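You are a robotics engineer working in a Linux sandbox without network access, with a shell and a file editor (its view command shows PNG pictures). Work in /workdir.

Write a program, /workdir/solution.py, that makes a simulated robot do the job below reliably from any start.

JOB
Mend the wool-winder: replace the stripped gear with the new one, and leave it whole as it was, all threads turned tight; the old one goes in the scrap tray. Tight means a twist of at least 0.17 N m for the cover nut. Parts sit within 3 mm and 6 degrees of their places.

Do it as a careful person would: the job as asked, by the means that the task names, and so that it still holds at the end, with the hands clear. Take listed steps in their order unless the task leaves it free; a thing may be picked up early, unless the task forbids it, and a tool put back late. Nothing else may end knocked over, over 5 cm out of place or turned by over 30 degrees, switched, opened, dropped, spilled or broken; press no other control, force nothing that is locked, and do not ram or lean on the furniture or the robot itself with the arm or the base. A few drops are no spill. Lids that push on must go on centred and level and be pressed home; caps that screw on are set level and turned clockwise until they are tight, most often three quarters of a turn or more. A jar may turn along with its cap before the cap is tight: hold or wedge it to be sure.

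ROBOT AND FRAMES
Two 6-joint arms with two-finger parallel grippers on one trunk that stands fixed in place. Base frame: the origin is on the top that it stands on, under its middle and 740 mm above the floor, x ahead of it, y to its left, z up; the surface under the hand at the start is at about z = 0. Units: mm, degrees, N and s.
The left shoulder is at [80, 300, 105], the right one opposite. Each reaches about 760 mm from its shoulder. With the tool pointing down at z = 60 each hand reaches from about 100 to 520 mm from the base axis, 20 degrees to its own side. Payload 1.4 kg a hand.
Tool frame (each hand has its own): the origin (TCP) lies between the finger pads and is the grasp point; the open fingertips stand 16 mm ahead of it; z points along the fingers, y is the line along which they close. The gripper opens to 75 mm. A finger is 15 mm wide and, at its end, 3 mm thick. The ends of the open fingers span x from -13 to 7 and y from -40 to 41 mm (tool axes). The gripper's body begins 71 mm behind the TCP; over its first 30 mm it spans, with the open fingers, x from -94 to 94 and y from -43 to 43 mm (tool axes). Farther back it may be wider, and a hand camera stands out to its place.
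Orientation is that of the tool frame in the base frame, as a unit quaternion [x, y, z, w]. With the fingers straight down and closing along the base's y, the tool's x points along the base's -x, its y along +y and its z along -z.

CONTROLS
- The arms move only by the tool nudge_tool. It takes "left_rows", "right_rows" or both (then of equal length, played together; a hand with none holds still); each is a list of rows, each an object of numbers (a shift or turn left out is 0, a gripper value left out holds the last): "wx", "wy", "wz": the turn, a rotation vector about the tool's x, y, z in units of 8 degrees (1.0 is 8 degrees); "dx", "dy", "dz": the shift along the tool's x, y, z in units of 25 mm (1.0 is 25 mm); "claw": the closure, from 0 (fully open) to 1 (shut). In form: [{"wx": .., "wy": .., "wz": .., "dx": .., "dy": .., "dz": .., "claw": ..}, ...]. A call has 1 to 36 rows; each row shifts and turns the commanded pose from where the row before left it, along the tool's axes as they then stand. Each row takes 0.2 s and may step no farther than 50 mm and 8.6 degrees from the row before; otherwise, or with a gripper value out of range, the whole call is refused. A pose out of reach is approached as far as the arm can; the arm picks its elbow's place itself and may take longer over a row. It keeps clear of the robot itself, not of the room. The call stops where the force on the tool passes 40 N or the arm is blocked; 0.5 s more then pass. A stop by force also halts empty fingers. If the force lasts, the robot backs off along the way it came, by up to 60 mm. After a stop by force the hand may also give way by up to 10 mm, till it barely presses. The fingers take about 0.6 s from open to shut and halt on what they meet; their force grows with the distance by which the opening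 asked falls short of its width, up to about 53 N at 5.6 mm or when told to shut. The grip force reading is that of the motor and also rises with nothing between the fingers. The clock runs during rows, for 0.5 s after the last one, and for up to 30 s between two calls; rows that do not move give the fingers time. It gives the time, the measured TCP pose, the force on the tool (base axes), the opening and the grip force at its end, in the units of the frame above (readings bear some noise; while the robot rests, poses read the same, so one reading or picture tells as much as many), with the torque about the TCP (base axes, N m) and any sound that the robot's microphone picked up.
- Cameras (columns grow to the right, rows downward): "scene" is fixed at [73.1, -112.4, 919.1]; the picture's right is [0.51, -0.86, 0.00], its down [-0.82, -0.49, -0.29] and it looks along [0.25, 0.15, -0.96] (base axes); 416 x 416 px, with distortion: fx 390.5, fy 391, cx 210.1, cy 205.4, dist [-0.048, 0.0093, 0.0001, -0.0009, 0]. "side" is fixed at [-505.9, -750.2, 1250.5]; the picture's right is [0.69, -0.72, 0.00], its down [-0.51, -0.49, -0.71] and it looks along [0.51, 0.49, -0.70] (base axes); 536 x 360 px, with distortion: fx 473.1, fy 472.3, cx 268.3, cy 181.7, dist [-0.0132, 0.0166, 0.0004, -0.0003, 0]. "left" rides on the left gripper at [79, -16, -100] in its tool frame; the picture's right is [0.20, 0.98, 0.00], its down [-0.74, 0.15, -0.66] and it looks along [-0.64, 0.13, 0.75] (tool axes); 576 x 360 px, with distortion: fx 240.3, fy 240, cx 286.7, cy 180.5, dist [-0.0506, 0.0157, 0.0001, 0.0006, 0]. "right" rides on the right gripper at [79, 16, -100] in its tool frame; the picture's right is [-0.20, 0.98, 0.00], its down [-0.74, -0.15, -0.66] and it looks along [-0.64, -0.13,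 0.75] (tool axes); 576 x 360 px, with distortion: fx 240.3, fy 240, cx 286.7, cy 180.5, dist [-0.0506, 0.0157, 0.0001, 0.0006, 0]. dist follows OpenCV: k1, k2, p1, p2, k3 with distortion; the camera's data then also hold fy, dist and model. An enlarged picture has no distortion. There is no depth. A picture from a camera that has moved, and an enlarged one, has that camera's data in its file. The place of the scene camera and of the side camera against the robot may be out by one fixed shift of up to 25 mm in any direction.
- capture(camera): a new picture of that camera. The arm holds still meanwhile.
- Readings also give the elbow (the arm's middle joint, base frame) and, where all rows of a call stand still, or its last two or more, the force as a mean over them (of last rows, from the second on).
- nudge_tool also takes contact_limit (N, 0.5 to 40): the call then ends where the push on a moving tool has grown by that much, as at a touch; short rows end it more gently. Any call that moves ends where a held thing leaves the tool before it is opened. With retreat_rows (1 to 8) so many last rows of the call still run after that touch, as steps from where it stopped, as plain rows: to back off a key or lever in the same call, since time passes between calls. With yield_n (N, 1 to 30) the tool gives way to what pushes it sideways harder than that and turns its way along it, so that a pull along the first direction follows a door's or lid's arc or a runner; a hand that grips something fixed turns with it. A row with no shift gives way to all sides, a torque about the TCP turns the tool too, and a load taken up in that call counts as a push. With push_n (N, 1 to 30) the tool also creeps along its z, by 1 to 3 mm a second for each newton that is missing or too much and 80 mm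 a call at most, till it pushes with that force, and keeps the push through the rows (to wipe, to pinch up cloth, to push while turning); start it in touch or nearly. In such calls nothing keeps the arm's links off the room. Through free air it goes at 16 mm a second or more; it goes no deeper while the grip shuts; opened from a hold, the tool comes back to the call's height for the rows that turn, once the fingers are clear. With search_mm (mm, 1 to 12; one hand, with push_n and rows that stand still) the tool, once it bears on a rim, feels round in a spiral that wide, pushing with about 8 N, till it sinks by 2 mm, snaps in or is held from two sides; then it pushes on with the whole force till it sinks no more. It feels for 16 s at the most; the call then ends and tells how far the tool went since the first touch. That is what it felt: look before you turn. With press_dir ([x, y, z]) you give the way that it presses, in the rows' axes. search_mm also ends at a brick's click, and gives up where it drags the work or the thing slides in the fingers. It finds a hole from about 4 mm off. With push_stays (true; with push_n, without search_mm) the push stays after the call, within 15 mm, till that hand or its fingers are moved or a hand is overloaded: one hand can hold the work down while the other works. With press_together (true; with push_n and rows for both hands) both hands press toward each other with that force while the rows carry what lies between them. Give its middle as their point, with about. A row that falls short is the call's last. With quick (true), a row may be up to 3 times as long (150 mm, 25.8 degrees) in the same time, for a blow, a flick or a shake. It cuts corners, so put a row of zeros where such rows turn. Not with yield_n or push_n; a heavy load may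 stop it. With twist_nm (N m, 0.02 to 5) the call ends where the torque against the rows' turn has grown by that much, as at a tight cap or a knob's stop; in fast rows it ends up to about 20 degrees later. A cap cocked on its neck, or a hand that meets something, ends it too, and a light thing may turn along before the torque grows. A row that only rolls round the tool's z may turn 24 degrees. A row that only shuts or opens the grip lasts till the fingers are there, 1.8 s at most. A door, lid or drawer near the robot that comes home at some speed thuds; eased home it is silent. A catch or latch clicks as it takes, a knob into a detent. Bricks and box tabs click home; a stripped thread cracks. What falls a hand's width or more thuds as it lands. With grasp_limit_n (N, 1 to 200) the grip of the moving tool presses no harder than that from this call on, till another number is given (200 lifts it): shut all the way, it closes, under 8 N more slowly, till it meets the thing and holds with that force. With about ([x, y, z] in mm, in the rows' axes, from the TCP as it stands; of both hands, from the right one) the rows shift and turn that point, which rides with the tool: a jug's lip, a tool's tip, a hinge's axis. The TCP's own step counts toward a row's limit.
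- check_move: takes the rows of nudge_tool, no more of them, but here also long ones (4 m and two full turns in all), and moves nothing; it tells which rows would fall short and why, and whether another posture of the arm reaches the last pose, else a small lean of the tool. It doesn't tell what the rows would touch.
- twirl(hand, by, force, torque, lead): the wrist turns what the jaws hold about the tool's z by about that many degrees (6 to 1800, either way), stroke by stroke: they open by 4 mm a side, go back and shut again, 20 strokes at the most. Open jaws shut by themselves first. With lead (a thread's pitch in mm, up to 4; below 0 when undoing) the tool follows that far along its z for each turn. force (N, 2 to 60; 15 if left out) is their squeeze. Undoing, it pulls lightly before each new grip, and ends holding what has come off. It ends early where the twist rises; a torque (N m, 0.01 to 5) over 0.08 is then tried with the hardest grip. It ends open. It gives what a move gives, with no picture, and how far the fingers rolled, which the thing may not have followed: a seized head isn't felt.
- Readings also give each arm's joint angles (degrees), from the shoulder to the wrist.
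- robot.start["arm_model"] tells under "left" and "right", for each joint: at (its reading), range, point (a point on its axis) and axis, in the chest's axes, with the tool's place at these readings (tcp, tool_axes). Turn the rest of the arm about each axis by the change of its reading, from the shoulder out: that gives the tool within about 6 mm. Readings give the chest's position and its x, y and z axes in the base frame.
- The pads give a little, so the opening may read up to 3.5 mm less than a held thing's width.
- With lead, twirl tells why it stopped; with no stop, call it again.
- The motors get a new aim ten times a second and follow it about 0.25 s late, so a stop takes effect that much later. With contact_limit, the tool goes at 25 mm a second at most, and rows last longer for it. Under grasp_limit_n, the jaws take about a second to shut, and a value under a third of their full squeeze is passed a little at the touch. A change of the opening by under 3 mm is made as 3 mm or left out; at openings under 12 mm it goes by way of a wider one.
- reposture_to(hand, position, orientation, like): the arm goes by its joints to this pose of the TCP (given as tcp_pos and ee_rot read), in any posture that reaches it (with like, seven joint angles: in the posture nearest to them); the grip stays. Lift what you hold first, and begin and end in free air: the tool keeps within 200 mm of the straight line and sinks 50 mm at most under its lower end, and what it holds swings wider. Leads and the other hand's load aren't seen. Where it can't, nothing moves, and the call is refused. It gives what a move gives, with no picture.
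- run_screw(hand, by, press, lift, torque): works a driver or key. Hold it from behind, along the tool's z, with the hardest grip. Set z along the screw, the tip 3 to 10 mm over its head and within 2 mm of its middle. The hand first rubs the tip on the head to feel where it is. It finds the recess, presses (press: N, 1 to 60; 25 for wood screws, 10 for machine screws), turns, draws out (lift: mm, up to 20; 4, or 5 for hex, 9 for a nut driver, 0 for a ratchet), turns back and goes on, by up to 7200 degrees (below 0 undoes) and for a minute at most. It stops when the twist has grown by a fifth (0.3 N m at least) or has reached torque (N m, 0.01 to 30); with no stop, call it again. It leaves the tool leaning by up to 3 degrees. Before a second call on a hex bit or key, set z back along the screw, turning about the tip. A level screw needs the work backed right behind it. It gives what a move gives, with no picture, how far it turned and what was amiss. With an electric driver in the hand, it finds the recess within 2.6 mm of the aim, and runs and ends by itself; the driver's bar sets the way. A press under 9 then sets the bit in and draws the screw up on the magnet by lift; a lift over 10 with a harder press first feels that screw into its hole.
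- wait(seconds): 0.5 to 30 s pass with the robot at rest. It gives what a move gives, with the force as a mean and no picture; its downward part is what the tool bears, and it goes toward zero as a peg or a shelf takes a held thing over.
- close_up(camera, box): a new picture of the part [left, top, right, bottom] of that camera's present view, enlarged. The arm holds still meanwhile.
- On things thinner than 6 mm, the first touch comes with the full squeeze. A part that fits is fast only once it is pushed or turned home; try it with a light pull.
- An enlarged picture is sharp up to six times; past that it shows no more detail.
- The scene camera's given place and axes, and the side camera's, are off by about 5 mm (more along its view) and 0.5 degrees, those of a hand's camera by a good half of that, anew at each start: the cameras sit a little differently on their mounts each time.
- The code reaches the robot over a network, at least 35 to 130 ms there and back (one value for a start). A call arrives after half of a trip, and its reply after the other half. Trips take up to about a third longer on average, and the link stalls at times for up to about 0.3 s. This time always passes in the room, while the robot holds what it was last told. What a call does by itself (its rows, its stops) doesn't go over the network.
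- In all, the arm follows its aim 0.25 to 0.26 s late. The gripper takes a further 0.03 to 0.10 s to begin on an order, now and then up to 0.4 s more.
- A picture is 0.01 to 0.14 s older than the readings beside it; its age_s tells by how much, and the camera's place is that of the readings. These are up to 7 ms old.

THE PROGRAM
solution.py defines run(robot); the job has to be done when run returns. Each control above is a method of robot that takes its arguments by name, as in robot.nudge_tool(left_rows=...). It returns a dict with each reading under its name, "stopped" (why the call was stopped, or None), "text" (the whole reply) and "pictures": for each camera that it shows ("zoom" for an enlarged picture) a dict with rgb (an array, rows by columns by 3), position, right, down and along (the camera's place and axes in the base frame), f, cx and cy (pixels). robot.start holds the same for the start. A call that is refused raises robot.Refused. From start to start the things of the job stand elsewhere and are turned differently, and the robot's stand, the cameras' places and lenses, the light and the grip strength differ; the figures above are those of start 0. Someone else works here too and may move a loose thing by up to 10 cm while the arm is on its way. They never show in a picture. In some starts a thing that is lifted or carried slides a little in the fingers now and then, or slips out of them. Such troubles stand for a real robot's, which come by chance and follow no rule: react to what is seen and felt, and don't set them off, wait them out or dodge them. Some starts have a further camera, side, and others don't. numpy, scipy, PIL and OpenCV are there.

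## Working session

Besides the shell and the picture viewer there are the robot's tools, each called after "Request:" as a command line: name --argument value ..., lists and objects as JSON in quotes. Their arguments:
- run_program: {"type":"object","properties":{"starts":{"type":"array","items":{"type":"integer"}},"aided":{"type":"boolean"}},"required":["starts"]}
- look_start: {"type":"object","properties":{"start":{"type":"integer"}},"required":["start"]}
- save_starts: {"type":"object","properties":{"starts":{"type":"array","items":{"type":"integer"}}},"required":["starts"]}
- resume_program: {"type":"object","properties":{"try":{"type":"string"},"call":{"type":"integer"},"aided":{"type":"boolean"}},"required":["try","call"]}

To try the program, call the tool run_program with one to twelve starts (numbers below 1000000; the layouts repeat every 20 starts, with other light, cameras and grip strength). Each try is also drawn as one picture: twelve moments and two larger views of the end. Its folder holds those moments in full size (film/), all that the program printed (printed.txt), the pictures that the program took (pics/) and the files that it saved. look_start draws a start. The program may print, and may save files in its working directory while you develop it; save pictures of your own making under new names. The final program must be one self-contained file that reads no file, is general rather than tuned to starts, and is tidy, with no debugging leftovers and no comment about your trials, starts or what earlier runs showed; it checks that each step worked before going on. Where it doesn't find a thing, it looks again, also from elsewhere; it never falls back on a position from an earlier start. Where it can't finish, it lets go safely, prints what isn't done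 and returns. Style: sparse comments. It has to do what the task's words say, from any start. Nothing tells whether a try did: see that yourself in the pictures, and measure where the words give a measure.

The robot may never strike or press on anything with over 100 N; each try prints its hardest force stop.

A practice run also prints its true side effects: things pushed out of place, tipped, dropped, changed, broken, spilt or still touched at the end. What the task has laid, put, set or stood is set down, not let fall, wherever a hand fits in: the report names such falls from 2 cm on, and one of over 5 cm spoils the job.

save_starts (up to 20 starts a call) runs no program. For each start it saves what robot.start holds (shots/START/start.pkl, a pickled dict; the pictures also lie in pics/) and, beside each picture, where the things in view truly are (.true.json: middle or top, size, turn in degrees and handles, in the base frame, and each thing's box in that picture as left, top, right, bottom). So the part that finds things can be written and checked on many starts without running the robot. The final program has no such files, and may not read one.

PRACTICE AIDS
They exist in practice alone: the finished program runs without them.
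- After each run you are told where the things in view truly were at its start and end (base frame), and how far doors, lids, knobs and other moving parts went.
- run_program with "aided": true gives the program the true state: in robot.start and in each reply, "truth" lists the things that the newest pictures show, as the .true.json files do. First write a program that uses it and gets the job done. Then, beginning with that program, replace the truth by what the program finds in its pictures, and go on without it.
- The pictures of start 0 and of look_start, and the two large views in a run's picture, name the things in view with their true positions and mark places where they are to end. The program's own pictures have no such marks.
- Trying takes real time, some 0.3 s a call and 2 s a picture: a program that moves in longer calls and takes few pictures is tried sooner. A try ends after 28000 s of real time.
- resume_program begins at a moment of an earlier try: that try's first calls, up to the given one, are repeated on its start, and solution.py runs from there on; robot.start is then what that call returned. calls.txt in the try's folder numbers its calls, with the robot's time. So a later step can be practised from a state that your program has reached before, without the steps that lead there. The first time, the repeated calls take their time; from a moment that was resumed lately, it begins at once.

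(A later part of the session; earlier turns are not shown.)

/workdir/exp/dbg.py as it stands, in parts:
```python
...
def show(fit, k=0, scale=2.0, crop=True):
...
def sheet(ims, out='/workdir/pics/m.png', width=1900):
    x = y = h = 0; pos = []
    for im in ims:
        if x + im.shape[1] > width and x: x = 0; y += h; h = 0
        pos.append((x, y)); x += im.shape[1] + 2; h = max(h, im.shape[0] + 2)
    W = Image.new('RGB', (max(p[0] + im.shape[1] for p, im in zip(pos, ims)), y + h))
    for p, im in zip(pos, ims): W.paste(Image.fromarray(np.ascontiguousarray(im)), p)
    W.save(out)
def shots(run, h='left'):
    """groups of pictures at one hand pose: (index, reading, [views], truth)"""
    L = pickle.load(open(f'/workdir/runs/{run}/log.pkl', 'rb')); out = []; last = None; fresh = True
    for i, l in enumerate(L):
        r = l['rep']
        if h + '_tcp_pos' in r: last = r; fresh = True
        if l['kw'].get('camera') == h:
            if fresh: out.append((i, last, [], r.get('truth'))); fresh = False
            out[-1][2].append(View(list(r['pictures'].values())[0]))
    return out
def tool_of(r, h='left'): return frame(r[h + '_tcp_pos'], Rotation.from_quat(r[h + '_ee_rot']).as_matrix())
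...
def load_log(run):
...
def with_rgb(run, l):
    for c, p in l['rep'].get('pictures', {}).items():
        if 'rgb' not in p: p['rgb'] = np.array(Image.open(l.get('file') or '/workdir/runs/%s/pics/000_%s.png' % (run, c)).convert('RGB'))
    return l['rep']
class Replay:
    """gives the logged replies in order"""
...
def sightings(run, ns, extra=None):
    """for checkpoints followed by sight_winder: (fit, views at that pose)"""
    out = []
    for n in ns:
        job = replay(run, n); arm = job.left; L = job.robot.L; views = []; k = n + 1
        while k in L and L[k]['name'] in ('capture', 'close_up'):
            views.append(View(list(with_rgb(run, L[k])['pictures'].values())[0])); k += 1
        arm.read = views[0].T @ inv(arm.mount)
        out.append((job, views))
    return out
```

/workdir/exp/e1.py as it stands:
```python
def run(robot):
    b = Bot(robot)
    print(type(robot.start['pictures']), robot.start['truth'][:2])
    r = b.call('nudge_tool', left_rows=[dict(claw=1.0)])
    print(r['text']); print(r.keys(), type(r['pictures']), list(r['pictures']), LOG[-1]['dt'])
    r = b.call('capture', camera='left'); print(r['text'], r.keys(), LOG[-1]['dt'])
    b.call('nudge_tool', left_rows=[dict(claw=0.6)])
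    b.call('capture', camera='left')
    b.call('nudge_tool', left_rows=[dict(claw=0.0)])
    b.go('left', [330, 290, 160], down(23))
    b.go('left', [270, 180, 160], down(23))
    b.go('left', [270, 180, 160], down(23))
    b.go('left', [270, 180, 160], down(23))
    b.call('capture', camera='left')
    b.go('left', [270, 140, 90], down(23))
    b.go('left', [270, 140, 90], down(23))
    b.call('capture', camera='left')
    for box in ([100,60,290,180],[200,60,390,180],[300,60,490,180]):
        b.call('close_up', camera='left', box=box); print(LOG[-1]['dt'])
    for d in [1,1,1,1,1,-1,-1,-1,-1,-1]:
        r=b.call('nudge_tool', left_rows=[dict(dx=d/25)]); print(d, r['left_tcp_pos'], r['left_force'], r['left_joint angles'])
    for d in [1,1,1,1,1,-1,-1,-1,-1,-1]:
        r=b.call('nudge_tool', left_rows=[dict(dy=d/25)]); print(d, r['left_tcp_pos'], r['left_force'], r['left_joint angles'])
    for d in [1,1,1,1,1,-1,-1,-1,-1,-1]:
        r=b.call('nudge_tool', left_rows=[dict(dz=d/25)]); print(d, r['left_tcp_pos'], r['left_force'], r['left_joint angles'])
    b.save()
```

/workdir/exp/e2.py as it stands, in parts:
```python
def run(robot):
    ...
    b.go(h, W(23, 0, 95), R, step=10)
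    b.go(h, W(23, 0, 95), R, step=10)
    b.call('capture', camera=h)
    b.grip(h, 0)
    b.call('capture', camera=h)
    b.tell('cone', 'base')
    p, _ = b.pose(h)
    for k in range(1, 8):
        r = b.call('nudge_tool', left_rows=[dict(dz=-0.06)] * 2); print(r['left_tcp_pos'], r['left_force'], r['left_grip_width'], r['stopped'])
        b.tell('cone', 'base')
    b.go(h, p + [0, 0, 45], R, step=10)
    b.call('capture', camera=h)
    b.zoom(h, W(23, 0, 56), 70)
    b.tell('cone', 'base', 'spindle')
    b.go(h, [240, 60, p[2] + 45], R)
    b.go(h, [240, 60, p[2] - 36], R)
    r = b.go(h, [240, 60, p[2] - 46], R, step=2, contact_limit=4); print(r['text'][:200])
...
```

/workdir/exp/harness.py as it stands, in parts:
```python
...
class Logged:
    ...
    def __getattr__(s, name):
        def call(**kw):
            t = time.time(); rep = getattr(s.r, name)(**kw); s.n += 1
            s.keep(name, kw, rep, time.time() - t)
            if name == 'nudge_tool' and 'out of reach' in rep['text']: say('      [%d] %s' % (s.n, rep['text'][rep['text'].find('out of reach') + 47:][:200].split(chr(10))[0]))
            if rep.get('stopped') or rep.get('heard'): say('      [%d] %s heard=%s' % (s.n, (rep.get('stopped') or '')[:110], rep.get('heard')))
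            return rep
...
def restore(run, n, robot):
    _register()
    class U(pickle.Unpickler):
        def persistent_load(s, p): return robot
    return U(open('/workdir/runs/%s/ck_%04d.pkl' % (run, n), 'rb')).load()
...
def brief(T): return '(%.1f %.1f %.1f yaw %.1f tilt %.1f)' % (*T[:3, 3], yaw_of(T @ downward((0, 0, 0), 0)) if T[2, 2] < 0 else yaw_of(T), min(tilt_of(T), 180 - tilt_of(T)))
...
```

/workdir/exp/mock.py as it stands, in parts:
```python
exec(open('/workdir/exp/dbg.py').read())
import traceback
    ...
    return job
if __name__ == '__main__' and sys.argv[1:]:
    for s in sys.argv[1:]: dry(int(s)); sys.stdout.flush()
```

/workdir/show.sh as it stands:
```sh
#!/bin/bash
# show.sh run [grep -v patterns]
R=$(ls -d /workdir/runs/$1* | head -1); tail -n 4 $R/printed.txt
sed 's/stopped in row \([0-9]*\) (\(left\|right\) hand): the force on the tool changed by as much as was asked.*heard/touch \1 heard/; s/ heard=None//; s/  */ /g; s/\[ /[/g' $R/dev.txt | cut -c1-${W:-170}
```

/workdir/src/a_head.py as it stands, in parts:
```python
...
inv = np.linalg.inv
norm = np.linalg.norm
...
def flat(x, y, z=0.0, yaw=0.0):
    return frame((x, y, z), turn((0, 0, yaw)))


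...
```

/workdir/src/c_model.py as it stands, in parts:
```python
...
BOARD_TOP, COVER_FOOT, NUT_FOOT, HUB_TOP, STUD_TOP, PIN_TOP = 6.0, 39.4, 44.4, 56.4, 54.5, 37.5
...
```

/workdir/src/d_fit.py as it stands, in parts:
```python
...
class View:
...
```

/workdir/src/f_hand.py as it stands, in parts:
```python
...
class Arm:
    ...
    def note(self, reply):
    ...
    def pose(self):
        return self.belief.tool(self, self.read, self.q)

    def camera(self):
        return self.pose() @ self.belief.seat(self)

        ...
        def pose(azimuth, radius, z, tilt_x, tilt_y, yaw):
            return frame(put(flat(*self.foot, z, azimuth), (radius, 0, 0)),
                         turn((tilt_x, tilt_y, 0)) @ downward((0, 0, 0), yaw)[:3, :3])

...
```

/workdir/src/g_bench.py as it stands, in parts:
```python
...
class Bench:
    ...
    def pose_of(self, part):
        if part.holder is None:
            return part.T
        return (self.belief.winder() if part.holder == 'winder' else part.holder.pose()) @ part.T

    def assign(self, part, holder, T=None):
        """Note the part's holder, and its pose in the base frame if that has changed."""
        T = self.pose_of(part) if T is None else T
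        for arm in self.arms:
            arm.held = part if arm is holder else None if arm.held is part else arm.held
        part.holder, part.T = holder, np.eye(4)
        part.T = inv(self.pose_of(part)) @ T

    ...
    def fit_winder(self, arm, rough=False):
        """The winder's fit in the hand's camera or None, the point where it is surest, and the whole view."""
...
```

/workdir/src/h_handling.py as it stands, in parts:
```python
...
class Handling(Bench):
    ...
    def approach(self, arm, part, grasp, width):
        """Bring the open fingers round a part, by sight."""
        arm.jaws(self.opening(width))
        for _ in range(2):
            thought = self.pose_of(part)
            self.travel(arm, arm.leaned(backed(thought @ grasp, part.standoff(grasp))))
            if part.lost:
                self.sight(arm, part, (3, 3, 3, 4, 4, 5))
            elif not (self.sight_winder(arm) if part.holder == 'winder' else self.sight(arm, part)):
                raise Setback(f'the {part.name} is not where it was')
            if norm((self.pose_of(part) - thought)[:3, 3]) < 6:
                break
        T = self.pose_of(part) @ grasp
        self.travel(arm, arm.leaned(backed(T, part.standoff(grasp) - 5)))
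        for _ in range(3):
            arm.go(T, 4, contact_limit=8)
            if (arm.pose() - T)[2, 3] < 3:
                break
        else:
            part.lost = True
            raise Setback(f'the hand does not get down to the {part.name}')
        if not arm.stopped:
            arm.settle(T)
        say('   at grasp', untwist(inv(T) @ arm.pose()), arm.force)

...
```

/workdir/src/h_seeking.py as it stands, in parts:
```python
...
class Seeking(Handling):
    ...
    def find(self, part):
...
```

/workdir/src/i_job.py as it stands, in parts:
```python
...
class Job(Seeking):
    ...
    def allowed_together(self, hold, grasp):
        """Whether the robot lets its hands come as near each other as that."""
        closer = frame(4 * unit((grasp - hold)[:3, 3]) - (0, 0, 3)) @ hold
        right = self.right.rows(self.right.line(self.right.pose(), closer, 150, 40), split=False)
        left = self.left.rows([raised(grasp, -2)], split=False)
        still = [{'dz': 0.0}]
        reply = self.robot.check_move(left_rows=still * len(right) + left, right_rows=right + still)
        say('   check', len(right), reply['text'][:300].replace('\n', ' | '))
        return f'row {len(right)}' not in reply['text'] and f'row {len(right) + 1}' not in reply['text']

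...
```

```bash
cd /workdir; grep -n "Part(" /tmp/src_014/g_bench.py; grep -n "def grasp" -A6 /tmp/src_014/*.py | head -30; grep -n "def opening" -A3 /tmp/src_014/*.py;  grep -n "def seize" -A28 /tmp/src_014/*.py | cut -d- -f3- | head -60; for r in 35 36; do echo "#### $r"; W=170 ./show.sh 015_start$r | grep -B16 -A24 -m1 "SETBACK"; done
```

```text
27:        self.base = Part('base', BASE, np.eye(4))
28:        self.cover = Part('cover', COVER, flat(np.mean(STUD_X), 0, COVER_FOOT), 22.5, 9.5, HUB_TOP)
29:        self.nuts = [Part('cover nut', NUT, flat(x, 0, NUT_FOOT), 21, 24, STUD_TOP, 36) for x in STUD_X]
30:        self.wheel = Part('hand wheel', WHEEL, flat(DRIVE_X, 0, 46.4), 17.5, 53.5, HUB_TOP)
31:        self.cone = Part('cone', CONE, flat(SPINDLE_X, 0, 46.4), 48, 29, HUB_TOP)
32:        self.old, self.new = (Part(name, solids, flat(IDLER_X, 0, 20, 7.5), 27.2, 15.5, PIN_TOP, 15)
34:        self.tray = Part('tray', TRAY, np.eye(4))
/tmp/src_014/h_handling.py:76:    def grasps(self, arm, part, places):
/tmp/src_014/h_handling.py-77-        """The grasps, in the part's frame, that serve at all these poses of it."""
/tmp/src_014/h_handling.py-78-        if part is self.cover:
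/tmp/src_014/h_handling.py-79-            grasps = [downward((HANDLE_X, 0, part.grip), yaw) for yaw in (90, 270)]
/tmp/src_014/h_handling.py-80-        else:
/tmp/src_014/h_handling.py-81-            grasps = [downward((0, 0, part.grip), yaw) for yaw in range(0, 360, 10)]
/tmp/src_014/h_handling.py-82-        return self.easiest(arm, part, [(grasp, [T @ grasp for T in places]) for grasp in grasps])
/tmp/src_014/h_handling.py:51:    def opening(part):
/tmp/src_014/h_handling.py-52-        return min(75, part.width + 20)
/tmp/src_014/h_handling.py-53-
/tmp/src_014/h_handling.py-54-    @staticmethod
/tmp/src_014/h_handling.py:184:    def seize(self, arm, part, grasp):
        self.approach(arm, part, grasp)
        self.grip(arm, part, 40)
        self.assign(part, arm)
        part.T[1, 3] -= put(part.T, grasp[:3, 3])[1]

    def check_grip(self, arm):
        part = arm.held
        if not (self.sight(arm, part, (1.2, 1.2, 1.2, 1, 1, 4)) or self.sight(arm, part, (5, 5, 5, 8, 8, 8))):
            raise Setback(f'the {part.name} has shifted in the fingers')

    def pick_up(self, arm, part, place=None):
        """Take a loose part; if it lies too far off, the other arm fetches it first."""
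        other = self.other(arm)
        if not self.reaches(arm, part.T):
            if not self.reaches(other, part.T):
                raise Setback(f'the {part.name} is out of reach')
            self.pick_up(other, part)
            self.set_down(other, self.parking(other, True))
        self.make_way_for(arm)
        self.locate(arm, part)
        self.seize(arm, part, self.grasps(arm, part, [part.T] + [place] * (place is not None))[0])
        arm.go(raised(arm.pose(), 16))
        self.check_grip(arm)

    def let_go(self, arm, holder):
        part = arm.held
        self.assign(part, holder)
        arm.jaws(self.opening(part))
#### 35
 [177] row 1 (row 1: the arm would meet the robot's body; short by 2.0 mm and 8.0 degrees)
 [179] row 17 (row 17: joint 6 at its end (1 is at the shoulder); short by 1.0 mm and 7.0 degrees)
 turned 256 of 240 rise 2.14 [2.85 -6.95 -6.15] [-0.8 7.1 18.2] [0.15 0.08 -0.04] 24.1
 winder left 0.84 845 [1.57 -1.33 -2.97 -0.98 0.52 -0.19] play [0.02 0.03 2.47] (210.4 156.3 0.0 yaw -79.7 tilt 0.0)
 span -137 103
 [184] row 18 (row 18: the arm would meet the robot's body; short by 0.0 mm and 7.0 degrees)
 [185] row 1 (row 1: the arm would meet the robot's body; short by 1.0 mm and 8.0 degrees)
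 [186] row 1 (row 1: the arm would meet the robot's body; short by 2.0 mm and 9.0 degrees)
 [188] row 17 (row 17: the arm would meet the robot's body; short by 1.0 mm and 8.0 degrees)
 turned 254 of 240 rise 2.84 [8.01 -16.44 -5.71] [-0.3 2.1 11.3] [0.14 -0.05 -0.04] 23.4
 winder left 0.76 903 [0.77 -0.91 -3.05 -1.44 0.57 -0.07] play [0.01 0.02 2.37] (210.1 155.4 0.0 yaw -79.7 tilt 0.0)
 span -137 103
 [193] row 17 (row 17: the arm would meet the robot's body; short by 1.0 mm and 6.0 degrees)
 [194] row 1 (row 1: the arm would meet the robot's body; short by 2.0 mm and 8.0 degrees)
 [195] row 1 (row 1: the arm would meet the robot's body; short by 2.0 mm and 8.0 degrees)
 width 0.0
SETBACK the fingers have missed the cover nut
 truth winder base [225.0, 160.0, 52.0] -79.0 0 [6.0, 97.0]
 truth cover nut [206.0, 264.0, 54.0] 55.0 0 [45.0, 63.0]
 truth cover nut [239.0, 85.0, 53.0] -79.0 0 [44.0, 62.0]
== checkpoint 197 setback t=273
 winder tries ['0.52', '0.78'] 1470
 winder left 0.78 1470 [1.11 6.2 0.76 -0.19 -0.08 0.19] play [-0.42 -0.05 -0.37] (215.5 155.2 0.0 yaw -79.4 tilt 0.0)
 winder left 0.77 1287 [-0.47 0.03 -0.06 -0.12 -0.01 -0.18] play [0.04 -0.19 0.02] (215.3 155.4 0.0 yaw -79.4 tilt 0.0)
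 sight 211 cover nut 0.83 196 [0.27 -0.58 0.15 0.91 0.68 -5.99] (195.3 260.0 46.5 yaw -142.3 tilt 1.1)
===== unscrew cover nut n 211 t 285 10:31:18
 span -137 103
 winder left 0.77 1599 [-0.73 -0.28 0.69 -0.02 0.11 0.12] play [0.17 -0.36 -0.4 ] (215.1 155.7 0.0 yaw -79.4 tilt 0.0)
 at grasp [0.06 0.24 -0.8 -0.14 0.09 0.13] [-1.3 0.1 -0.5]
 span -136 104
 turned 240 of 240 rise 2.81 [0.09 -0.44 0.27] [-0.7 1.4 0.7] [-0.01 0.07 -0.05] 23.7
 turned 240 of 240 rise 3.48 [0.81 0.52 0.16] [0.4 -0.6 -0.2] [0.05 -0.18 -0.05] 23.8
 winder left 0.86 523 [0.4 0.25 -0.54 -0.08 0.38 -0.18] play [-0.17 0.18 0.28] (215.4 155.4 0.0 yaw -79.4 tilt 0.0)
 span -137 103
 turned 240 of 240 rise 4.15 [-0.3 1.59 -0.34] [-0.1 0.6 1.2] [0.02 -0.14 -0.05] 24.0
 turned 240 of 240 rise 4.81 [0.19 1.45 0.02] [0.8 0.4 1.6] [0.05 0.11 -0.04] 23.8
 winder left 0.84 543 [0.71 0.5 -0.33 -0.08 -0.04 -0.17] play [-0.4 0.39 0.2 ] (215.6 155.3 0.0 yaw -79.5 tilt 0.0)
 span -137 103
 turned 239 of 240 rise 5.48 [-0.31 0.94 -0.69] [-1.1 1.4 1.4] [0.06 -0.13 -0.01] 23.8
 turned 240 of 240 rise 6.14 [-0.34 1.47 0.49] [0.7 -2.5 0.9] [0.1 -0.14 -0.08] 24.1
 winder left 0.84 544 [-0.17 0.55 0.01 -0.02 0.28 -0.02] play [-0.35 -0.15 0.03] (215.6 155.3 0.0 yaw -79.5 tilt 0.0)
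#### 36
 lifted None [-0.8 -0.5 0.1]
 turned 61 of 64 rise 6.87 [1.2 -0.95 -1.23] [-0.5 0.9 -0.6] [0.03 0.32 -0.41] 23.4
 turned 61 of 64 rise 6.87 [1.11 -1.03 0.28] [-2.1 1.7 -1.7] [-0.01 0. -0.45] 23.4
 turned 63 of 64 rise 6.88 [0.35 -0.78 1.43] [-1.7 1.6 -0.6] [-0.03 0.01 -0.05] 23.4
 turned 63 of 64 rise 6.88 [1.14 -0.25 0.45] [-1.1 0.3 -0.3] [0.02 -0.02 0. ] 24.2
 winder tries ['0.24', '0.19', '0.28'] 518
 lifted None [-0.2 0.2 -0.8]
 turned 62 of 64 rise 6.87 [1.42 -1.58 -0.9 ] [-0.3 -2.3 0.5] [0.04 0.04 -0.16] 24.2
 turned 63 of 64 rise 6.87 [1.34 -0.17 -0.32] [0.7 -0.9 0.1] [0.05 0.21 -0.14] 23.8
 winder left 0.75 575 [-1.53 1.84 0.05 -0.08 -0.34 0.76] play [0.02 -0.01 -0. ] (331.7 131.7 0.0 yaw -65.8 tilt 0.0)
 span -154 -90
 turned 62 of 64 rise 6.87 [0.51 -1.29 1.01] [0.7 -0.5 0.7] [0.03 0.09 -0.2 ] 24.2
 turned 61 of 64 rise 6.87 [0.74 -0.88 -0.84] [-1.7 0.8 0.1] [-0.06 0. -0.51] 23.4
 winder tries ['0.30', '0.30', '0.30'] 526
 lifted None [-0.1 0.8 -0.5]
 width 0.0
SETBACK the fingers have missed the cover nut
 truth winder base [320.0, 133.0, 52.0] -65.0 0 [6.0, 97.0]
 truth cover nut [375.0, 242.0, 15.0] -11.0 0 [6.0, 24.0]
 truth cover nut [460.0, 66.0, 12.0] -96.0 88 [-1.0, 26.0]
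== checkpoint 508 setback t=868
 winder left 0.69 1454 [0.02 0.25 0.58 -0.12 0.08 0.35] play [-0.21 -0.09 -0.33] (331.7 131.7 0.0 yaw -65.7 tilt 0.0)
 winder tries ['0.50', '0.50', '0.50'] 1117
 winder left 0.50 1117 [0.41 -1.07 -0.17 -0.3 0.35 -0.06] play [0.39 0.48 0.11] (331.7 131.2 0.0 yaw -65.7 tilt 0.0)
 wide 0.05 0.15
 sight 521 cover nut 0.05 180 [0.31 0.04 0.55 0.16 -0.19 1.9 ] (362.7 61.7 47.0 yaw -141.9 tilt 0.2)
 winder left 0.66 1618 [0.08 0.76 0.14 -0.22 0.02 0.12] play [-0.43 -0.13 -0.08] (331.9 131.2 0.0 yaw -65.7 tilt 0.0)
 wide 0.12 0.12
 sight 527 cover nut 0.12 182 [0.72 3.24 -0.75 0.86 0.19 2.12] (364.5 58.9 45.6 yaw -141.6 tilt 0.9)
 candidates [('1.39', array([452.48, 59.19, 50.27])), ('1.00', array([385.48, 238.95, 15. ])), ('0.55', array([333.99, 104.62, 53.67])), ('0.52', array([289.9 , 232.86, 1
== checkpoint 537 sheets cover nut [452.48 59.19 50.27] t=916
 shapes [('1.59', '(471.5 72.8 11.5 yaw -147.9 tilt 89.4)', '89'), ('1.56', '(470.0 54.6 12.1 yaw -53.5 tilt 89.4)', '91'), ('1.68', '(479.2 63.0 11.7 yaw 148.0 tilt 90.0
 sight 538 cover nut 0.85 96 [-3.35 0.04 0.61 3.41 3.8 3.78] (478.6 64.6 14.6 yaw 143.3 tilt 85.0)
 truth cover nut [375.0, 242.0, 15.0] -11.0 0 [6.0, 24.0]
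 truth cover nut [460.0, 66.0, 12.0] -96.0 87 [-1.0, 25.0]
SETBACK the hands have no room at the cover nut
 truth winder base [320.0, 133.0, 52.0] -65.0 0 [6.0, 97.0]
 truth cover nut [375.0, 242.0, 15.0] -11.0 0 [6.0, 24.0]
 truth cover nut [460.0, 66.0, 12.0] -96.0 87 [-1.0, 25.0]
== checkpoint 540 setback t=916
 winder left 0.83 1426 [0.51 -0.31 0.68 -0. -0.01 -0.07] play [0.06 0.4 -0.4 ] (331.8 131.0 0.0 yaw -65.7 tilt 0.0)
```

```bash
cd /workdir; cat > /tmp/tx.py <<'EOF'
exec(open('/workdir/exp/dbg.py').read())
L = {l['n']: l for l in load_log(sys.argv[1])}
for n in range(int(sys.argv[2]), int(sys.argv[3]) + 1):
    l = L[n]; r = l['rep']
    if l['name'] != 'nudge_tool': continue
    h = 'left' if 'left_rows' in l['kw'] else 'right'; rows = l['kw'][h + '_rows']
    T = tool_of(r, h); t = r['text']
    print(n, len(rows), 'wz %.1f' % (8 * sum(x.get('wz', 0) for x in rows)), brief(T), np.array(r[h + '_joint angles']), t[:t.find('time_s')].replace('\n', ' | ')[:420])
EOF
python3 /tmp/tx.py 015_start35 166 181; W=170 ./show.sh 015_start35 | sed -n '/unscrew/,$p' | head -14
```

```text
166 34 wz 256.4 (205.6 266.1 63.4 yaw -13.8 tilt 2.9) [ 14.4 -18.7   0.  133.8  62.3  91.3   0.6] 
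167 15 wz 124.9 (205.6 266.1 63.4 yaw -13.8 tilt 2.9) [ 14.4 -18.7   0.  133.8  62.3  91.3   0.6] 
168 15 wz 124.9 (205.6 266.1 63.4 yaw -13.8 tilt 2.9) [ 14.4 -18.7   0.  133.8  62.3  91.3   0.6] 
169 1 wz 0.0 (206.2 268.2 63.8 yaw -14.1 tilt 3.0) [ 14.4 -18.4   0.  133.6  62.6  91.9   0.2] 
170 30 wz -239.9 (201.7 265.8 61.5 yaw 117.8 tilt 2.7) [ -0.5 -37.5   0.  144.2  70.9  91.2 117.4] 
171 1 wz 0.0 (201.5 264.8 60.5 yaw 118.1 tilt 2.6) [  0.1 -37.4   0.  144.4  70.7  91.2 118.2] 
175 34 wz 258.2 (200.2 265.3 61.4 yaw -13.6 tilt 1.6) [ 14.9 -18.3   0.  134.2  63.   91.2   1.4] 
176 15 wz 126.6 (200.3 265.2 61.4 yaw -13.4 tilt 1.7) [ 14.9 -18.3   0.  134.2  62.9  91.2   1.4] 
177 15 wz 126.7 (200.3 265.2 61.4 yaw -13.4 tilt 1.7) [ 14.9 -18.3   0.  134.2  62.9  91.2   1.4] 
178 1 wz 0.0 (200.8 267.4 61.6 yaw -13.9 tilt 2.0) [ 14.9 -18.3   0.  134.2  63.   91.8   0.9] 
179 30 wz -239.9 (203.8 259.0 60.0 yaw 116.0 tilt 3.1) [  1.1 -37.4   0.  144.7  69.6  90.2 117.1] 
180 1 wz 0.0 (205.2 258.6 59.8 yaw 116.1 tilt 3.4) [  1.6 -37.2   0.  144.7  69.2  90.5 117.7] 
===== unscrew cover nut n 146 t 203 10:25:59
 span -134 106
 winder left 0.77 1623 [1.06 -0.74 0.56 -0.06 0.14 -0.23] play [0.26 0.65 -0.36] (213.0 161.9 0.0 yaw -79.0 tilt 0.0)
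 [155] row 1 (row 1: the arm would meet the robot's body; short by 4.0 mm and 0.0 degrees)
 [156] row 1 (row 1: the arm would meet the robot's body; short by 3.0 mm and 0.0 degrees)
 [157] row 1 (row 1: the arm would meet the robot's body; short by 4.0 mm and 0.0 degrees)
 at grasp [-1.24 -0.56 -2.92 -0.11 0.29 0.26] [-0.2 -0.9 0.7]
 span -134 106
 [160] row 1 (row 1: the arm would meet the robot's body; short by 0.0 mm and 4.0 degrees)
 [161] row 1 (row 1: the arm would meet the robot's body; short by 0.0 mm and 8.0 degrees)
 [162] row 1 (row 1: the arm would meet the robot's body; short by 1.0 mm and 8.0 degrees)
 [164] row 18 (row 18: joint 6 at its end (1 is at the shoulder); short by 2.0 mm and 8.0 degrees)
 turned 256 of 240 rise 0.71 [-1.2 -1.44 -0.34] [-1.4 6.7 22.5] [0.02 0.16 -0.03] 23.6
 [166] row 18 (row 18: the arm would meet the robot's body; short by 0.0 mm and 4.0 degrees)
```

```bash
cd /workdir; for d in runs/015*; do echo "## $d $(grep -c 'lifted None' $d/dev.txt) $(grep -c 'lifted [-0-9]' $d/dev.txt) $(grep -c 'short by' $d/dev.txt)"; grep lifted $d/dev.txt | cut -c4-20 | tr '\n' ';'; echo; done; W=130 ./show.sh 015_start36 | awk '/===== unscrew/{c++} c==2' | grep -v "winder left\|span" | sed -n '28,50p'
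```

```text
## runs/015_start21 0 2 0
lifted 0.16104539;lifted 0.53292625;
## runs/015_start22 0 2 0
lifted 0.26360650;lifted 0.12738770;
## runs/015_start23 7 2 0
lifted None [-0.9;lifted None [-0.4;lifted None [-0.8;lifted None [ 0.1;lifted None [-0.4;lifted None [ 0.1;lifted None [-0.1;lifted 0.23099155;lifted 0.61627574;
## runs/015_start25 10 2 0
lifted None [-0.3;lifted 0.18087911;lifted None [ 0.2;lifted None [ 0.1;lifted None [ 0.3;lifted None [-0.7;lifted None [-0.1;lifted None [ 0.5;lifted None [-0.9;lifted None [-0.8;lifted None [ 0.2;lifted 0.61500939;
## runs/015_start27 2 1 0
lifted 0.36804555;lifted None [ 0.4;lifted None [-0.5;
## runs/015_start30 3 1 0
lifted None [-0.1;lifted 0.16972925;lifted None [-0.8;lifted None [ 0.7;
## runs/015_start31 0 2 0
lifted 0.49462825;lifted 0.62539852;
## runs/015_start32 2 2 0
lifted 0.90784977;lifted None [ 0.3;lifted None [-0.4;lifted 1.79891338;
## runs/015_start33 0 2 0
lifted 0.07316251;lifted 0.01603865;
## runs/015_start35 7 0 26
lifted None [ 0.2;lifted None [-0.3;lifted None [-0.1;lifted None [-0.6;lifted None [-0.1;lifted None [-1.2;lifted None [ 0.4;
## runs/015_start36 5 1 0
lifted None [1.5 ;lifted -0.0533537;lifted None [ 0.6;lifted None [-0.8;lifted None [-0.2;lifted None [-0.1;
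## runs/015_start39 0 2 0
lifted 0.30894889;lifted -0.3353159;
 turned 64 of 64 rise 4.60 [0.22 -0.18 -0.34] [-1.2 1. -1. ] [0.03 0.22 -0.02] 24.2
 turned 63 of 64 rise 4.78 [0.23 0.1 0.38] [-1.4 2.1 -1.3] [0.04 0.14 -0.01] 23.8
 turned 64 of 64 rise 4.95 [0.02 -0.18 -0.64] [-3.5 2.4 -1.8] [-0.07 -0.24 -0.01] 23.8
 turned 63 of 64 rise 5.13 [0.22 0.03 0.09] [-1.5 1.3 0.3] [0.03 0.13 -0.04] 23.8
 turned 64 of 64 rise 5.31 [0.2 -0.59 -0.33] [0. 0.2 0.2] [0.03 0.21 -0.03] 24.2
 turned 63 of 64 rise 5.48 [0.32 -0.69 0.21] [1.1 -1. -0.1] [0.04 0.16 -0.01] 24.2
 turned 64 of 64 rise 5.66 [0.49 -0.36 -0.33] [-2.7 2.3 -1.5] [0.01 -0.06 -0.01] 23.8
 turned 64 of 64 rise 5.84 [0.23 -0.67 -1.13] [-2.7 2.6 -1.9] [-0.03 -0.08 -0.07] 23.8
 turned 63 of 64 rise 6.01 [0. -1.15 -0.55] [-1. 1.3 -1.9] [0.04 0.13 -0.02] 24.2
 turned 64 of 64 rise 6.19 [0.41 0.38 0.46] [2.6 -1.4 0.4] [0.06 -0.01 -0.02] 24.2
 turned 64 of 64 rise 6.37 [-0.11 -1.07 0.73] [-1.7 1.7 -0.1] [0. 0. 0.] 23.8
 turned 64 of 64 rise 6.55 [-0.01 -0.82 -0.14] [-0.9 1.3 0.8] [0.03 0.04 -0.02] 23.8
 turned 64 of 64 rise 6.72 [0.33 0.56 0.23] [-1.9 0.7 -0.4] [0.02 0. -0.01] 24.2
 winder tries ['0.25', '0.23', '0.18'] 520
 lifted None [0.6 -1.1 -0.2]
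 turned 62 of 64 rise 6.87 [0.58 -1.1 0.07] [-1.5 0.4 -0.4] [-0.01 0.05 -0.18] 23.8
 turned 62 of 64 rise 6.87 [0.81 -0.62 0.24] [-0.2 -1.2 1.7] [-0.01 -0.07 -0.2 ] 23.8
 turned 61 of 64 rise 6.87 [0.53 -1.05 -0.38] [-0.9 -1.9 -0.1] [0.08 0.08 -0.41] 23.4
 turned 61 of 64 rise 6.87 [0.73 -1.33 -0.61] [-1.4 1.2 -0.3] [-0.06 0. -0.52] 23.4
 [453] touch 3
 winder tries ['0.35', '0.35', '0.35'] 526
 lifted None [-0.8 -0.5 0.1]
 turned 61 of 64 rise 6.87 [1.2 -0.95 -1.23] [-0.5 0.9 -0.6] [0.03 0.32 -0.41] 23.4
```

```bash
cd /workdir; cat > /tmp/lf.py <<'EOF'
exec(open('/workdir/exp/dbg.py').read())
def lifted_calls(run):
    L = load_log(run); out = []
    for i, l in enumerate(L):
        if l['name'] == 'capture' and L[i-1]['name'] == 'nudge_tool' and L[i-1]['kw'].get('contact_limit') == 8 and L[i-1]['rep']['left_grip_width'] < 26 and L[i-1]['rep']['left_grip_width'] > 22: out.append(l['n'])
    return {l['n']: l for l in L}, out
def at(run, L, n):
    ck = max(int(f[-8:-4]) for f in glob.glob(f'/workdir/runs/{run}/ck_*.pkl') if int(f[-8:-4]) < n)
    R = Replay.__new__(Replay); R.run, R.L, R.n, R.t, R.start = run, L, n - 1, 0, None
    job = restore(run, ck, R)
    k = n - 1
    while L[k]['name'] != 'nudge_tool': k -= 1
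    for a in job.arms: a.note(L[k]['rep'])
    return job
if __name__ == '__main__':
    ims = []
    for run in sys.argv[1:]:
        L, ns = lifted_calls(run)
        for n in ns[:3]:
            job = at(run, L, n); arm = job.left
            nut = min(job.nuts, key=lambda p: norm((job.pose_of(p) - arm.pose())[:2, 3]))
            job.assign(nut, arm, flat(*arm.pose()[:2, 3], arm.pose()[2, 3] - 21))
            views = []; k = n
            while L[k]['name'] in ('capture', 'close_up') and len(views) < 4 and (k == n or L[k]['name'] == 'close_up'): views.append(View(list(with_rgb(run, L[k])['pictures'].values())[0])); k += 1
            arm.look = lambda *a, **k: views; arm.read = views[0].T @ inv(arm.mount)
            keep = []; F = Fit
            def Fit(*a, **k): keep.append(F(*a, **k)); return keep[-1]
            fit, c, v = job.fit_winder(arm); Fit = F
            f = fit or keep[0]
            print(run, n, job.nuts.index(nut), len(views), '%.2f' % f.match, f.count, '%.1f' % ((arm.camera() @ f.T @ nut.seat)[2, 3] - NUT_FOOT))
            if len(ims) < 12 and (f.match < 0.7): ims += [show(f, k, 0.8, False) for k in range(len(f.probes))]
    if ims: sheet(ims)
EOF
python3 /tmp/lf.py 015_start36 015_start35 015_start25 015_start23 015_start27 015_start30 015_start32 2>&1 | grep -v "winder tries"
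```

```text
015_start36 217 0 2 0.79 429 -1.3
015_start36 228 0 2 0.81 426 -1.3
015_start36 429 1 2 0.73 401 0.8
015_start35 264 0 2 0.75 418 2.1
015_start35 274 0 2 0.76 421 2.2
015_start35 285 0 2 0.76 421 2.3
015_start25 210 0 2 0.76 423 -0.8
015_start25 221 0 2 0.77 423 -0.6
015_start25 409 1 2 0.49 387 -0.1
015_start23 209 0 2 0.77 424 -0.5
015_start23 221 0 2 0.77 420 -0.5
015_start23 229 0 2 0.77 423 -0.4
015_start27 214 0 2 0.81 435 0.0
015_start27 405 1 2 0.60 391 0.5
015_start27 425 1 2 0.59 410 0.6
015_start30 224 0 2 0.79 426 0.1
015_start30 236 0 2 0.80 423 0.0
015_start30 440 1 2 0.68 388 0.3
015_start32 216 0 3 0.81 647 0.0
015_start32 398 1 4 0.46 734 0.1
015_start32 426 1 4 0.56 681 0.9
```

View /workdir/pics/m.png

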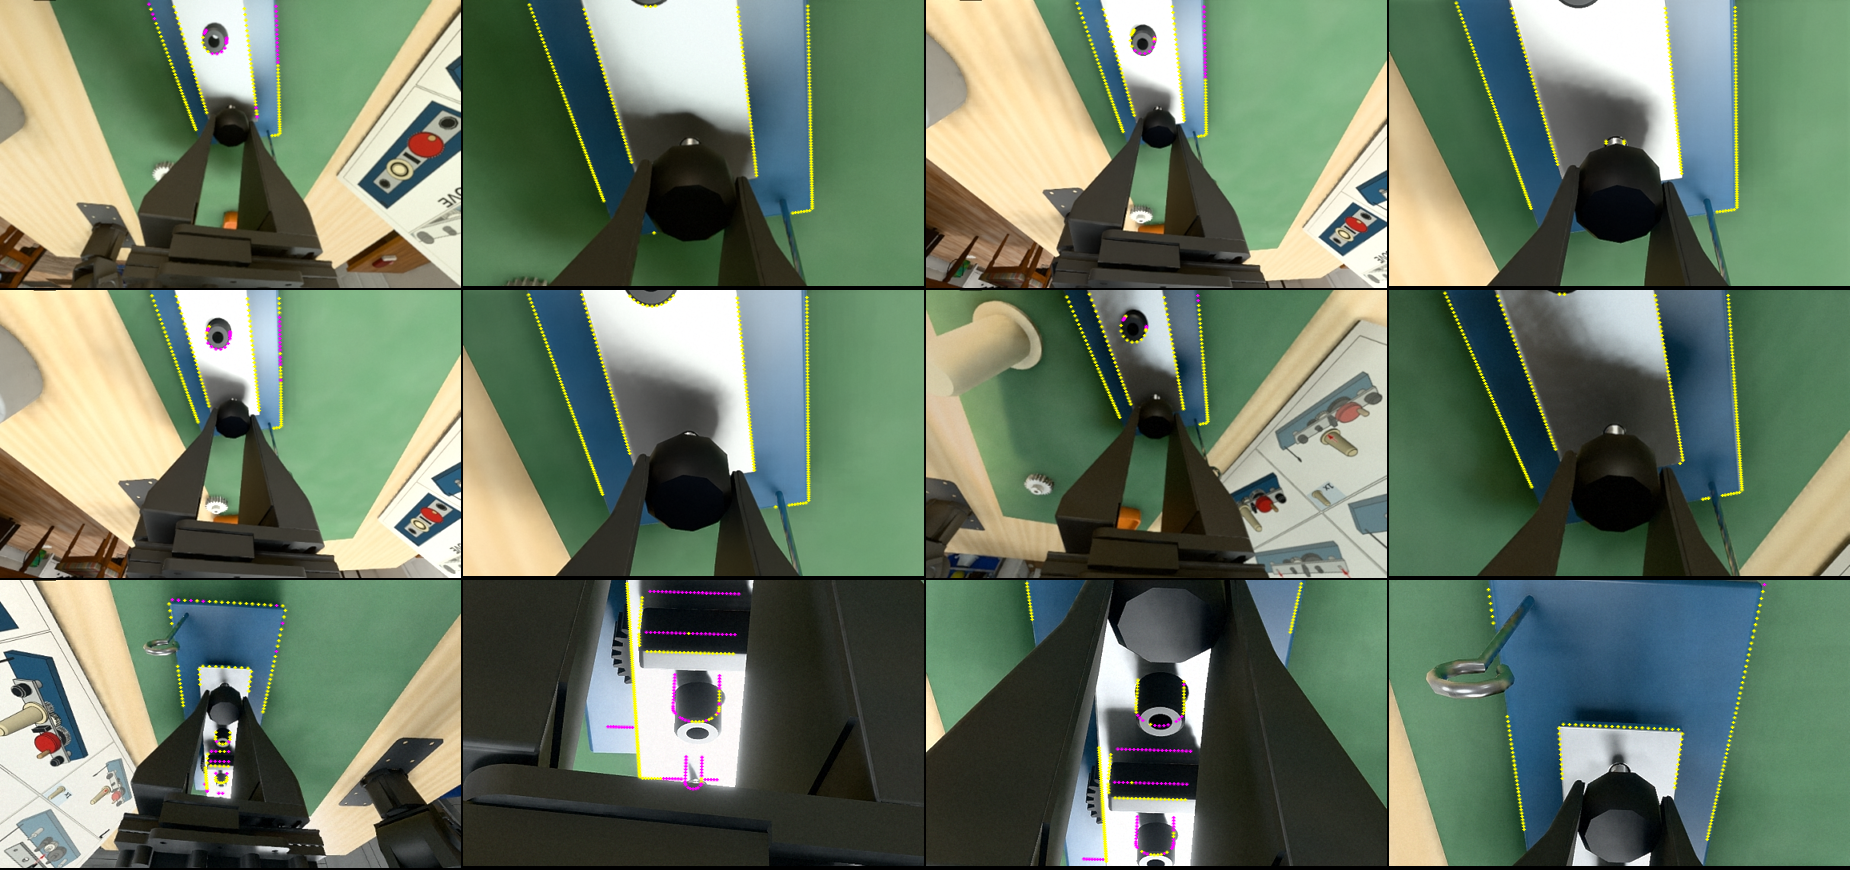

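```bash
cd /workdir; grep -h "winder left\|winder right" runs/015*/dev.txt | awk '{print int($3*20)/20}' | sort -n | uniq -c | tr '\n' ';'; echo; for r in 25 30 27 31; do echo "#### $r"; W=170 ./show.sh 015_start$r | grep -B6 -A3 "SETBACK" | grep -v "^--" | head -46; done
```

```text
      5 0.45;     14 0.5;      6 0.55;     31 0.6;     72 0.65;    138 0.7;    247 0.75;    102 0.8;      9 0.85;
#### 25
 turned 72 of 76 rise 6.90 [0.14 -0.14 -0.46] [-0.3 1.9 0.5] [0.01 0.02 -0.47] 23.4
 turned 73 of 76 rise 6.90 [0.44 -0.55 -0.45] [1.8 -1.4 1.7] [0. 0.14 -0.5 ] 23.4
 [570] touch 3
 winder tries ['0.21', '0.18', '0.19'] 508
 lifted None [0.2 -0.7 0.6]
 turned 73 of 76 rise 6.90 [0.73 -0.66 -0.22] [-1.6 1.1 -0.3] [0.01 -0.04 -0.47] 23.4
SETBACK the cover nut does not come off
 truth winder base [250.0, 111.0, 52.0] -72.0 0 [6.0, 97.0]
 truth cover nut [233.0, 293.0, 15.0] 71.0 0 [6.0, 24.0]
 truth cover nut [274.0, 38.0, 59.0] -97.0 0 [50.0, 68.0]
 truth cover nut [178.0, 15.0, 15.0] 7.0 0 [6.0, 24.0]
== checkpoint 642 lift_off t=1027
===== lift_off stripped gear n 642 t 1027 11:10:39
 winder left 0.73 680 [0.66 0.01 -0.02 -0.27 -0. -0.12] play [-0.12 0.43 -0.01] (244.4 109.5 0.0 yaw -73.1 tilt 0.0)
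 at grasp [-0.22 -0.08 0.19 0.06 -0.26 -0.06] [0.6 -0.4 0.7]
 width 33.6
SETBACK the fingers have missed the stripped gear
 truth winder base [250.0, 111.0, 52.0] -72.0 0 [6.0, 97.0]
 truth stripped gear [248.0, 117.0, 29.0] -63.0 0 [20.0, 38.0]
== checkpoint 652 setback t=1039
 spot cone 16 0.83 (219.9 372.6 6.0 yaw -73.9 tilt 0.0) was (221.5 375.1 7.2 yaw -73.9 tilt 0.5)
 sight 1196 cone 0.78 204 [-0.16 3.09 1.34 0.33 -0.06 -0.03] (222.8 373.6 7.3 yaw -73.9 tilt 0.3)
 sight 1199 cone 0.79 195 [0.32 0.18 -0.26 0.02 -0.04 -0.01] (223.1 373.3 7.1 yaw -73.9 tilt 0.4)
 at grasp [0.08 0.37 -1.18 -0.14 -0.04 0.24] [0.1 -0.1 -0.1]
 sight 1204 cone 0.80 121 [0.06 0.12 -0.4 -0.25 -0.17 0. ] (223.3 373.6 21.3 yaw -74.0 tilt 0.3)
 [1205] stopped in row 7 (left hand): the held thing left the tool; the commanded pose is now the measured one
SETBACK the cone has slipped out
 truth winder base [248.0, 111.0, 52.0] -73.0 0 [6.0, 97.0]
 truth winding cone [239.0, 347.0, 44.0] -94.0 0 [6.0, 82.0]
== checkpoint 1206 setback t=1760
 winder left 0.80 1469 [-0.09 -0.42 -0.05 0.07 -0.02 0.07] play [0.32 0.04 0.04] (242.9 109.1 0.0 yaw -73.4 tilt 0.0)
 candidates [('1.78', array([239.77, 345.49, 45. ])), ('0.59', array([242.35, 161.9 , 44.6 ])), ('0.45', array([188.66, 185.5 , 29. ])), ('0.39', array([415.1 , 288.61, 2
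== checkpoint 1225 sheets cone [239.77 345.49 45. ] t=1790
 shapes [('1.75', '(237.9 345.2 6.6 yaw -73.9 tilt 0.0)', '0'), ('1.76', '(239.0 343.6 6.6 yaw -73.9 tilt 1.5)', '1'), ('1.75', '(237.7 344.4 6.5 yaw -71.7 tilt 1.3)', '1
 sight 1226 cone 0.84 206 [-1.63 -0.16 0.79 -0.9 0.69 -0.01] (238.4 345.1 7.4 yaw -73.9 tilt 0.3)
 truth winding cone [239.0, 347.0, 44.0] -94.0 0 [6.0, 82.0]
SETBACK the hands have no room at the cone
 truth winder base [248.0, 111.0, 52.0] -73.0 0 [6.0, 97.0]
 truth winding cone [239.0, 347.0, 44.0] -94.0 0 [6.0, 82.0]
== checkpoint 1228 setback t=1790
 winder left 0.81 1625 [-0.3 -0.48 0.03 -0.03 0.05 0.04] play [0.37 -0.08 -0.02] (242.9 109.1 0.0 yaw -73.4 tilt 0.0)
 candidates [('1.78', array([239.77, 345.49, 45. ])), ('0.55', array([242.35, 161.9 , 44.6 ])), ('0.45', array([216.37, 209.78, 44.71])), ('0.42', array([59.77, 312.6 , 2
== checkpoint 1247 sheets cone [239.77 345.49 45. ] t=1821
 shapes [('1.78', '(238.5 344.6 6.1 yaw -73.9 tilt 0.0)', '0'), ('1.76', '(239.7 343.8 6.2 yaw -73.9 tilt 1.5)', '1'), ('1.74', '(238.1 344.2 6.5 yaw -71.8 tilt 1.3)', '1
 sight 1248 cone 0.84 206 [-0.17 0.18 1.38 0.28 -0.2 -0. ] (238.7 344.8 7.5 yaw -73.9 tilt 0.3)
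 truth winding cone [239.0, 347.0, 44.0] -94.0 0 [6.0, 82.0]
#### 30
 span -157 -85
 turned 72 of 72 rise 6.90 [-0.53 -0.36 0.34] [-0.7 1.1 -0.5] [0. 0.01 -0.01] 23.5
 turned 72 of 72 rise 6.90 [0.69 0.28 0.85] [-0.4 0.5 -0.3] [-0.03 0.01 -0.02] 23.8
 winder tries ['0.21', '0.21', '0.11'] 541
 lifted None [0.7 -0.2 -0.6]
 width 0.0
SETBACK the fingers have missed the cover nut
 truth winder base [304.0, 126.0, 52.0] -58.0 0 [6.0, 97.0]
 truth cover nut [225.0, 296.0, 15.0] 78.0 0 [6.0, 24.0]
 truth cover nut [428.0, 102.0, 18.0] -23.0 87 [5.0, 31.0]
 sight 506 cover nut 0.87 84 [-0.37 -0.25 0.71 -0.16 -1.79 -1.19] (441.8 91.6 37.0 yaw 66.0 tilt 87.8)
 righting 30.814317057951044 0 (366.1 214.2 28.6 yaw -15.7 tilt 6.0) part tilt 93
 sight 508 cover nut 0.87 84 [0.11 0.04 -0.07 0.3 -1.67 4.3 ] (377.7 212.2 37.9 yaw -8.5 tilt 85.6)
 [510] touch 13
 lower [-0.05 1.24 0.97] [-0.17 -0.16 0.09] [0.3 0.1 0.1] True
 sight 513 cover nut 0.83 162 [-0.21 2.43 1.35 0.48 -0.64 7.06] (377.1 214.7 20.0 yaw -11.1 tilt 86.3)
SETBACK the cover nut does not stand upright yet
 truth winder base [304.0, 126.0, 52.0] -58.0 0 [6.0, 97.0]
 truth cover nut [225.0, 296.0, 15.0] 78.0 0 [6.0, 24.0]
 truth cover nut [356.0, 231.0, 18.0] -104.0 87 [5.0, 31.0]
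 [548] touch 12
 lower [0.11 -1.59 2.47] [-0.55 0.03 0.11] [0.7 0.7 -0.6] True
 [549] touch 5
 lower [-0.82 -0.71 2.43] [-0.61 0.02 0.29] [-1.3 -0.4 -0.1] True
 wide 0.09 0.77
 sight 552 cover nut 0.77 151 [7.45 2.32 -8.02 0.31 0.33 10.74] (331.6 311.4 8.3 yaw 105.6 tilt 24.7)
SETBACK the cover nut does not stand upright yet
 truth winder base [304.0, 126.0, 52.0] -58.0 0 [6.0, 97.0]
 truth cover nut [225.0, 296.0, 15.0] 78.0 0 [6.0, 24.0]
 truth cover nut [317.0, 318.0, 15.0] 12.0 180 [6.0, 24.0]
 truth cover nut [308.0, 311.0, 15.0] 103.0 180 [6.0, 24.0]
== checkpoint 621 lift_off t=1030
===== lift_off stripped gear n 621 t 1030 11:04:07
 winder left 0.71 686 [0.9 -0.43 0.13 -0.12 -0.15 -0.14] play [0.02 0.62 -0.09] (314.3 114.4 0.0 yaw -60.2 tilt 0.0)
 at grasp [-0.09 0.26 0.67 0.19 0.16 0.14] [-1.1 0.6 -0.3]
 width 29.9
SETBACK the fingers have missed the stripped gear
 truth winder base [304.0, 126.0, 52.0] -58.0 0 [6.0, 97.0]
 truth stripped gear [301.0, 132.0, 29.0] -50.0 0 [20.0, 38.0]
== checkpoint 632 setback t=1046
#### 27
 span -180 -108
 turned 70 of 72 rise 6.90 [-0.83 -1.67 0.49] [0.4 1.4 0. ] [0.05 0. -0.18] 23.8
 turned 71 of 72 rise 6.90 [0.05 -0.56 0.71] [-0.1 1.6 0.5] [0.03 0.08 -0.18] 23.8
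 winder tries ['0.11', '0.20', '0.19'] 520
 lifted None [-0.5 -0.4 -0.5]
 width 0.0
SETBACK the fingers have missed the cover nut
 truth winder base [226.0, 21.0, 52.0] -88.0 0 [6.0, 97.0]
 truth cover nut [376.0, 193.0, 15.0] -16.0 0 [6.0, 24.0]
 truth cover nut [465.0, -20.0, 12.0] 17.0 87 [-1.0, 25.0]
 truth cover nut [465.0, -20.0, 12.0] 17.0 87 [-1.0, 25.0]
 fetch left pitch 0 (374.1 195.6 27.0 yaw 79.3 tilt 3.6) 24
 wide 0.00 0.00
 sight 470 cover nut 0.00 69 [0. -0. 0. -0. -0. 0.] (374.3 196.9 6.0 yaw 39.3 tilt 3.6)
 at grasp [0.32 -0.28 0.04 0.02 -0.01 -0.02] [-0.1 0. 0.1]
 width 0.0
SETBACK the fingers have missed the cover nut
 truth winder base [226.0, 21.0, 52.0] -88.0 0 [6.0, 97.0]
 truth cover nut [297.0, 187.0, 15.0] -17.0 0 [6.0, 24.0]
 truth cover nut [465.0, -20.0, 12.0] 17.0 87 [-1.0, 25.0]
 truth cover nut [465.0, -20.0, 12.0] 17.0 87 [-1.0, 25.0]
== checkpoint 540 lift_off t=883
===== lift_off stripped gear n 540 t 883 10:59:13
 winder left 0.72 697 [0.39 -0.42 -0.13 -0.06 -0.13 -0.13] play [0.28 0.22 0.06] (227.8 22.0 0.0 yaw -86.7 tilt 0.0)
 at grasp [0.35 -0.07 -0.2 0.17 -0.2 0.17] [-0.7 -0.9 1.1]
 sight 550 stripped gear 0.62 30 [0.3 0.42 0.19 0.23 -0.68 -1.6 ] (227.9 28.6 42.5 yaw -80.8 tilt 0.6)
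SETBACK there is no room for the stripped gear
 truth winder base [226.0, 21.0, 52.0] -88.0 0 [6.0, 97.0]
 truth stripped gear [226.0, 28.0, 51.0] -82.0 0 [42.0, 59.0]
== checkpoint 551 setback t=897
#### 31
 winder right 0.79 1480 [13.01 30.63 -2.88 1.13 -3.39 -1.98] play [0. -0.14 -0.62] (303.4 162.8 0.0 yaw -124.2 tilt 0.0)
 winder right 0.77 844 [1.26 -1.82 1.76 -0.29 0.17 0.11] play [0.41 0. -0.43] (299.0 164.3 0.0 yaw -122.5 tilt 0.0)
== checkpoint 40 prepare t=52
===== pull_off cone n 40 t 52 10:18:55
 winder tries ['0.17', '0.72'] 1827
 winder left 0.72 1827 [5.39 -16.67 0.3 0.1 -0.18 -1.67] play [-0.1 -0.48 0. ] (282.6 168.0 0.0 yaw -124.2 tilt 0.0)
SETBACK the winder is not where it was
 truth winder base [290.0, 166.0, 52.0] -124.0 0 [6.0, 97.0]
 truth winding cone [277.0, 147.0, 84.0] -113.0 0 [46.0, 122.0]
== checkpoint 47 setback t=57
===== press_on hand wheel n 905 t 1392 11:24:10
 spot hand wheel 16 0.98 (310.2 396.4 0.0 yaw -124.1 tilt 0.0) was (314.6 396.6 1.1 yaw -124.1 tilt 0.6)
 wide 0.63 0.63
 sight 909 hand wheel 0.63 221 [-2.39 0.18 -0.19 -0.37 -0.11 0.31] (311.6 398.3 -0.2 yaw -123.8 tilt 0.4)
 wide 0.04 0.04
 sight 912 hand wheel 0.04 225 [-1.17 -1.69 0.57 -0.04 0.03 0.28] (310.9 400.2 0.4 yaw -123.5 tilt 0.4)
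SETBACK the hand wheel is not where it was
 truth winder base [292.0, 168.0, 52.0] -125.0 0 [6.0, 97.0]
 truth hand wheel [292.0, 430.0, 19.0] -122.0 0 [0.0, 38.0]
== checkpoint 913 setback t=1403
```

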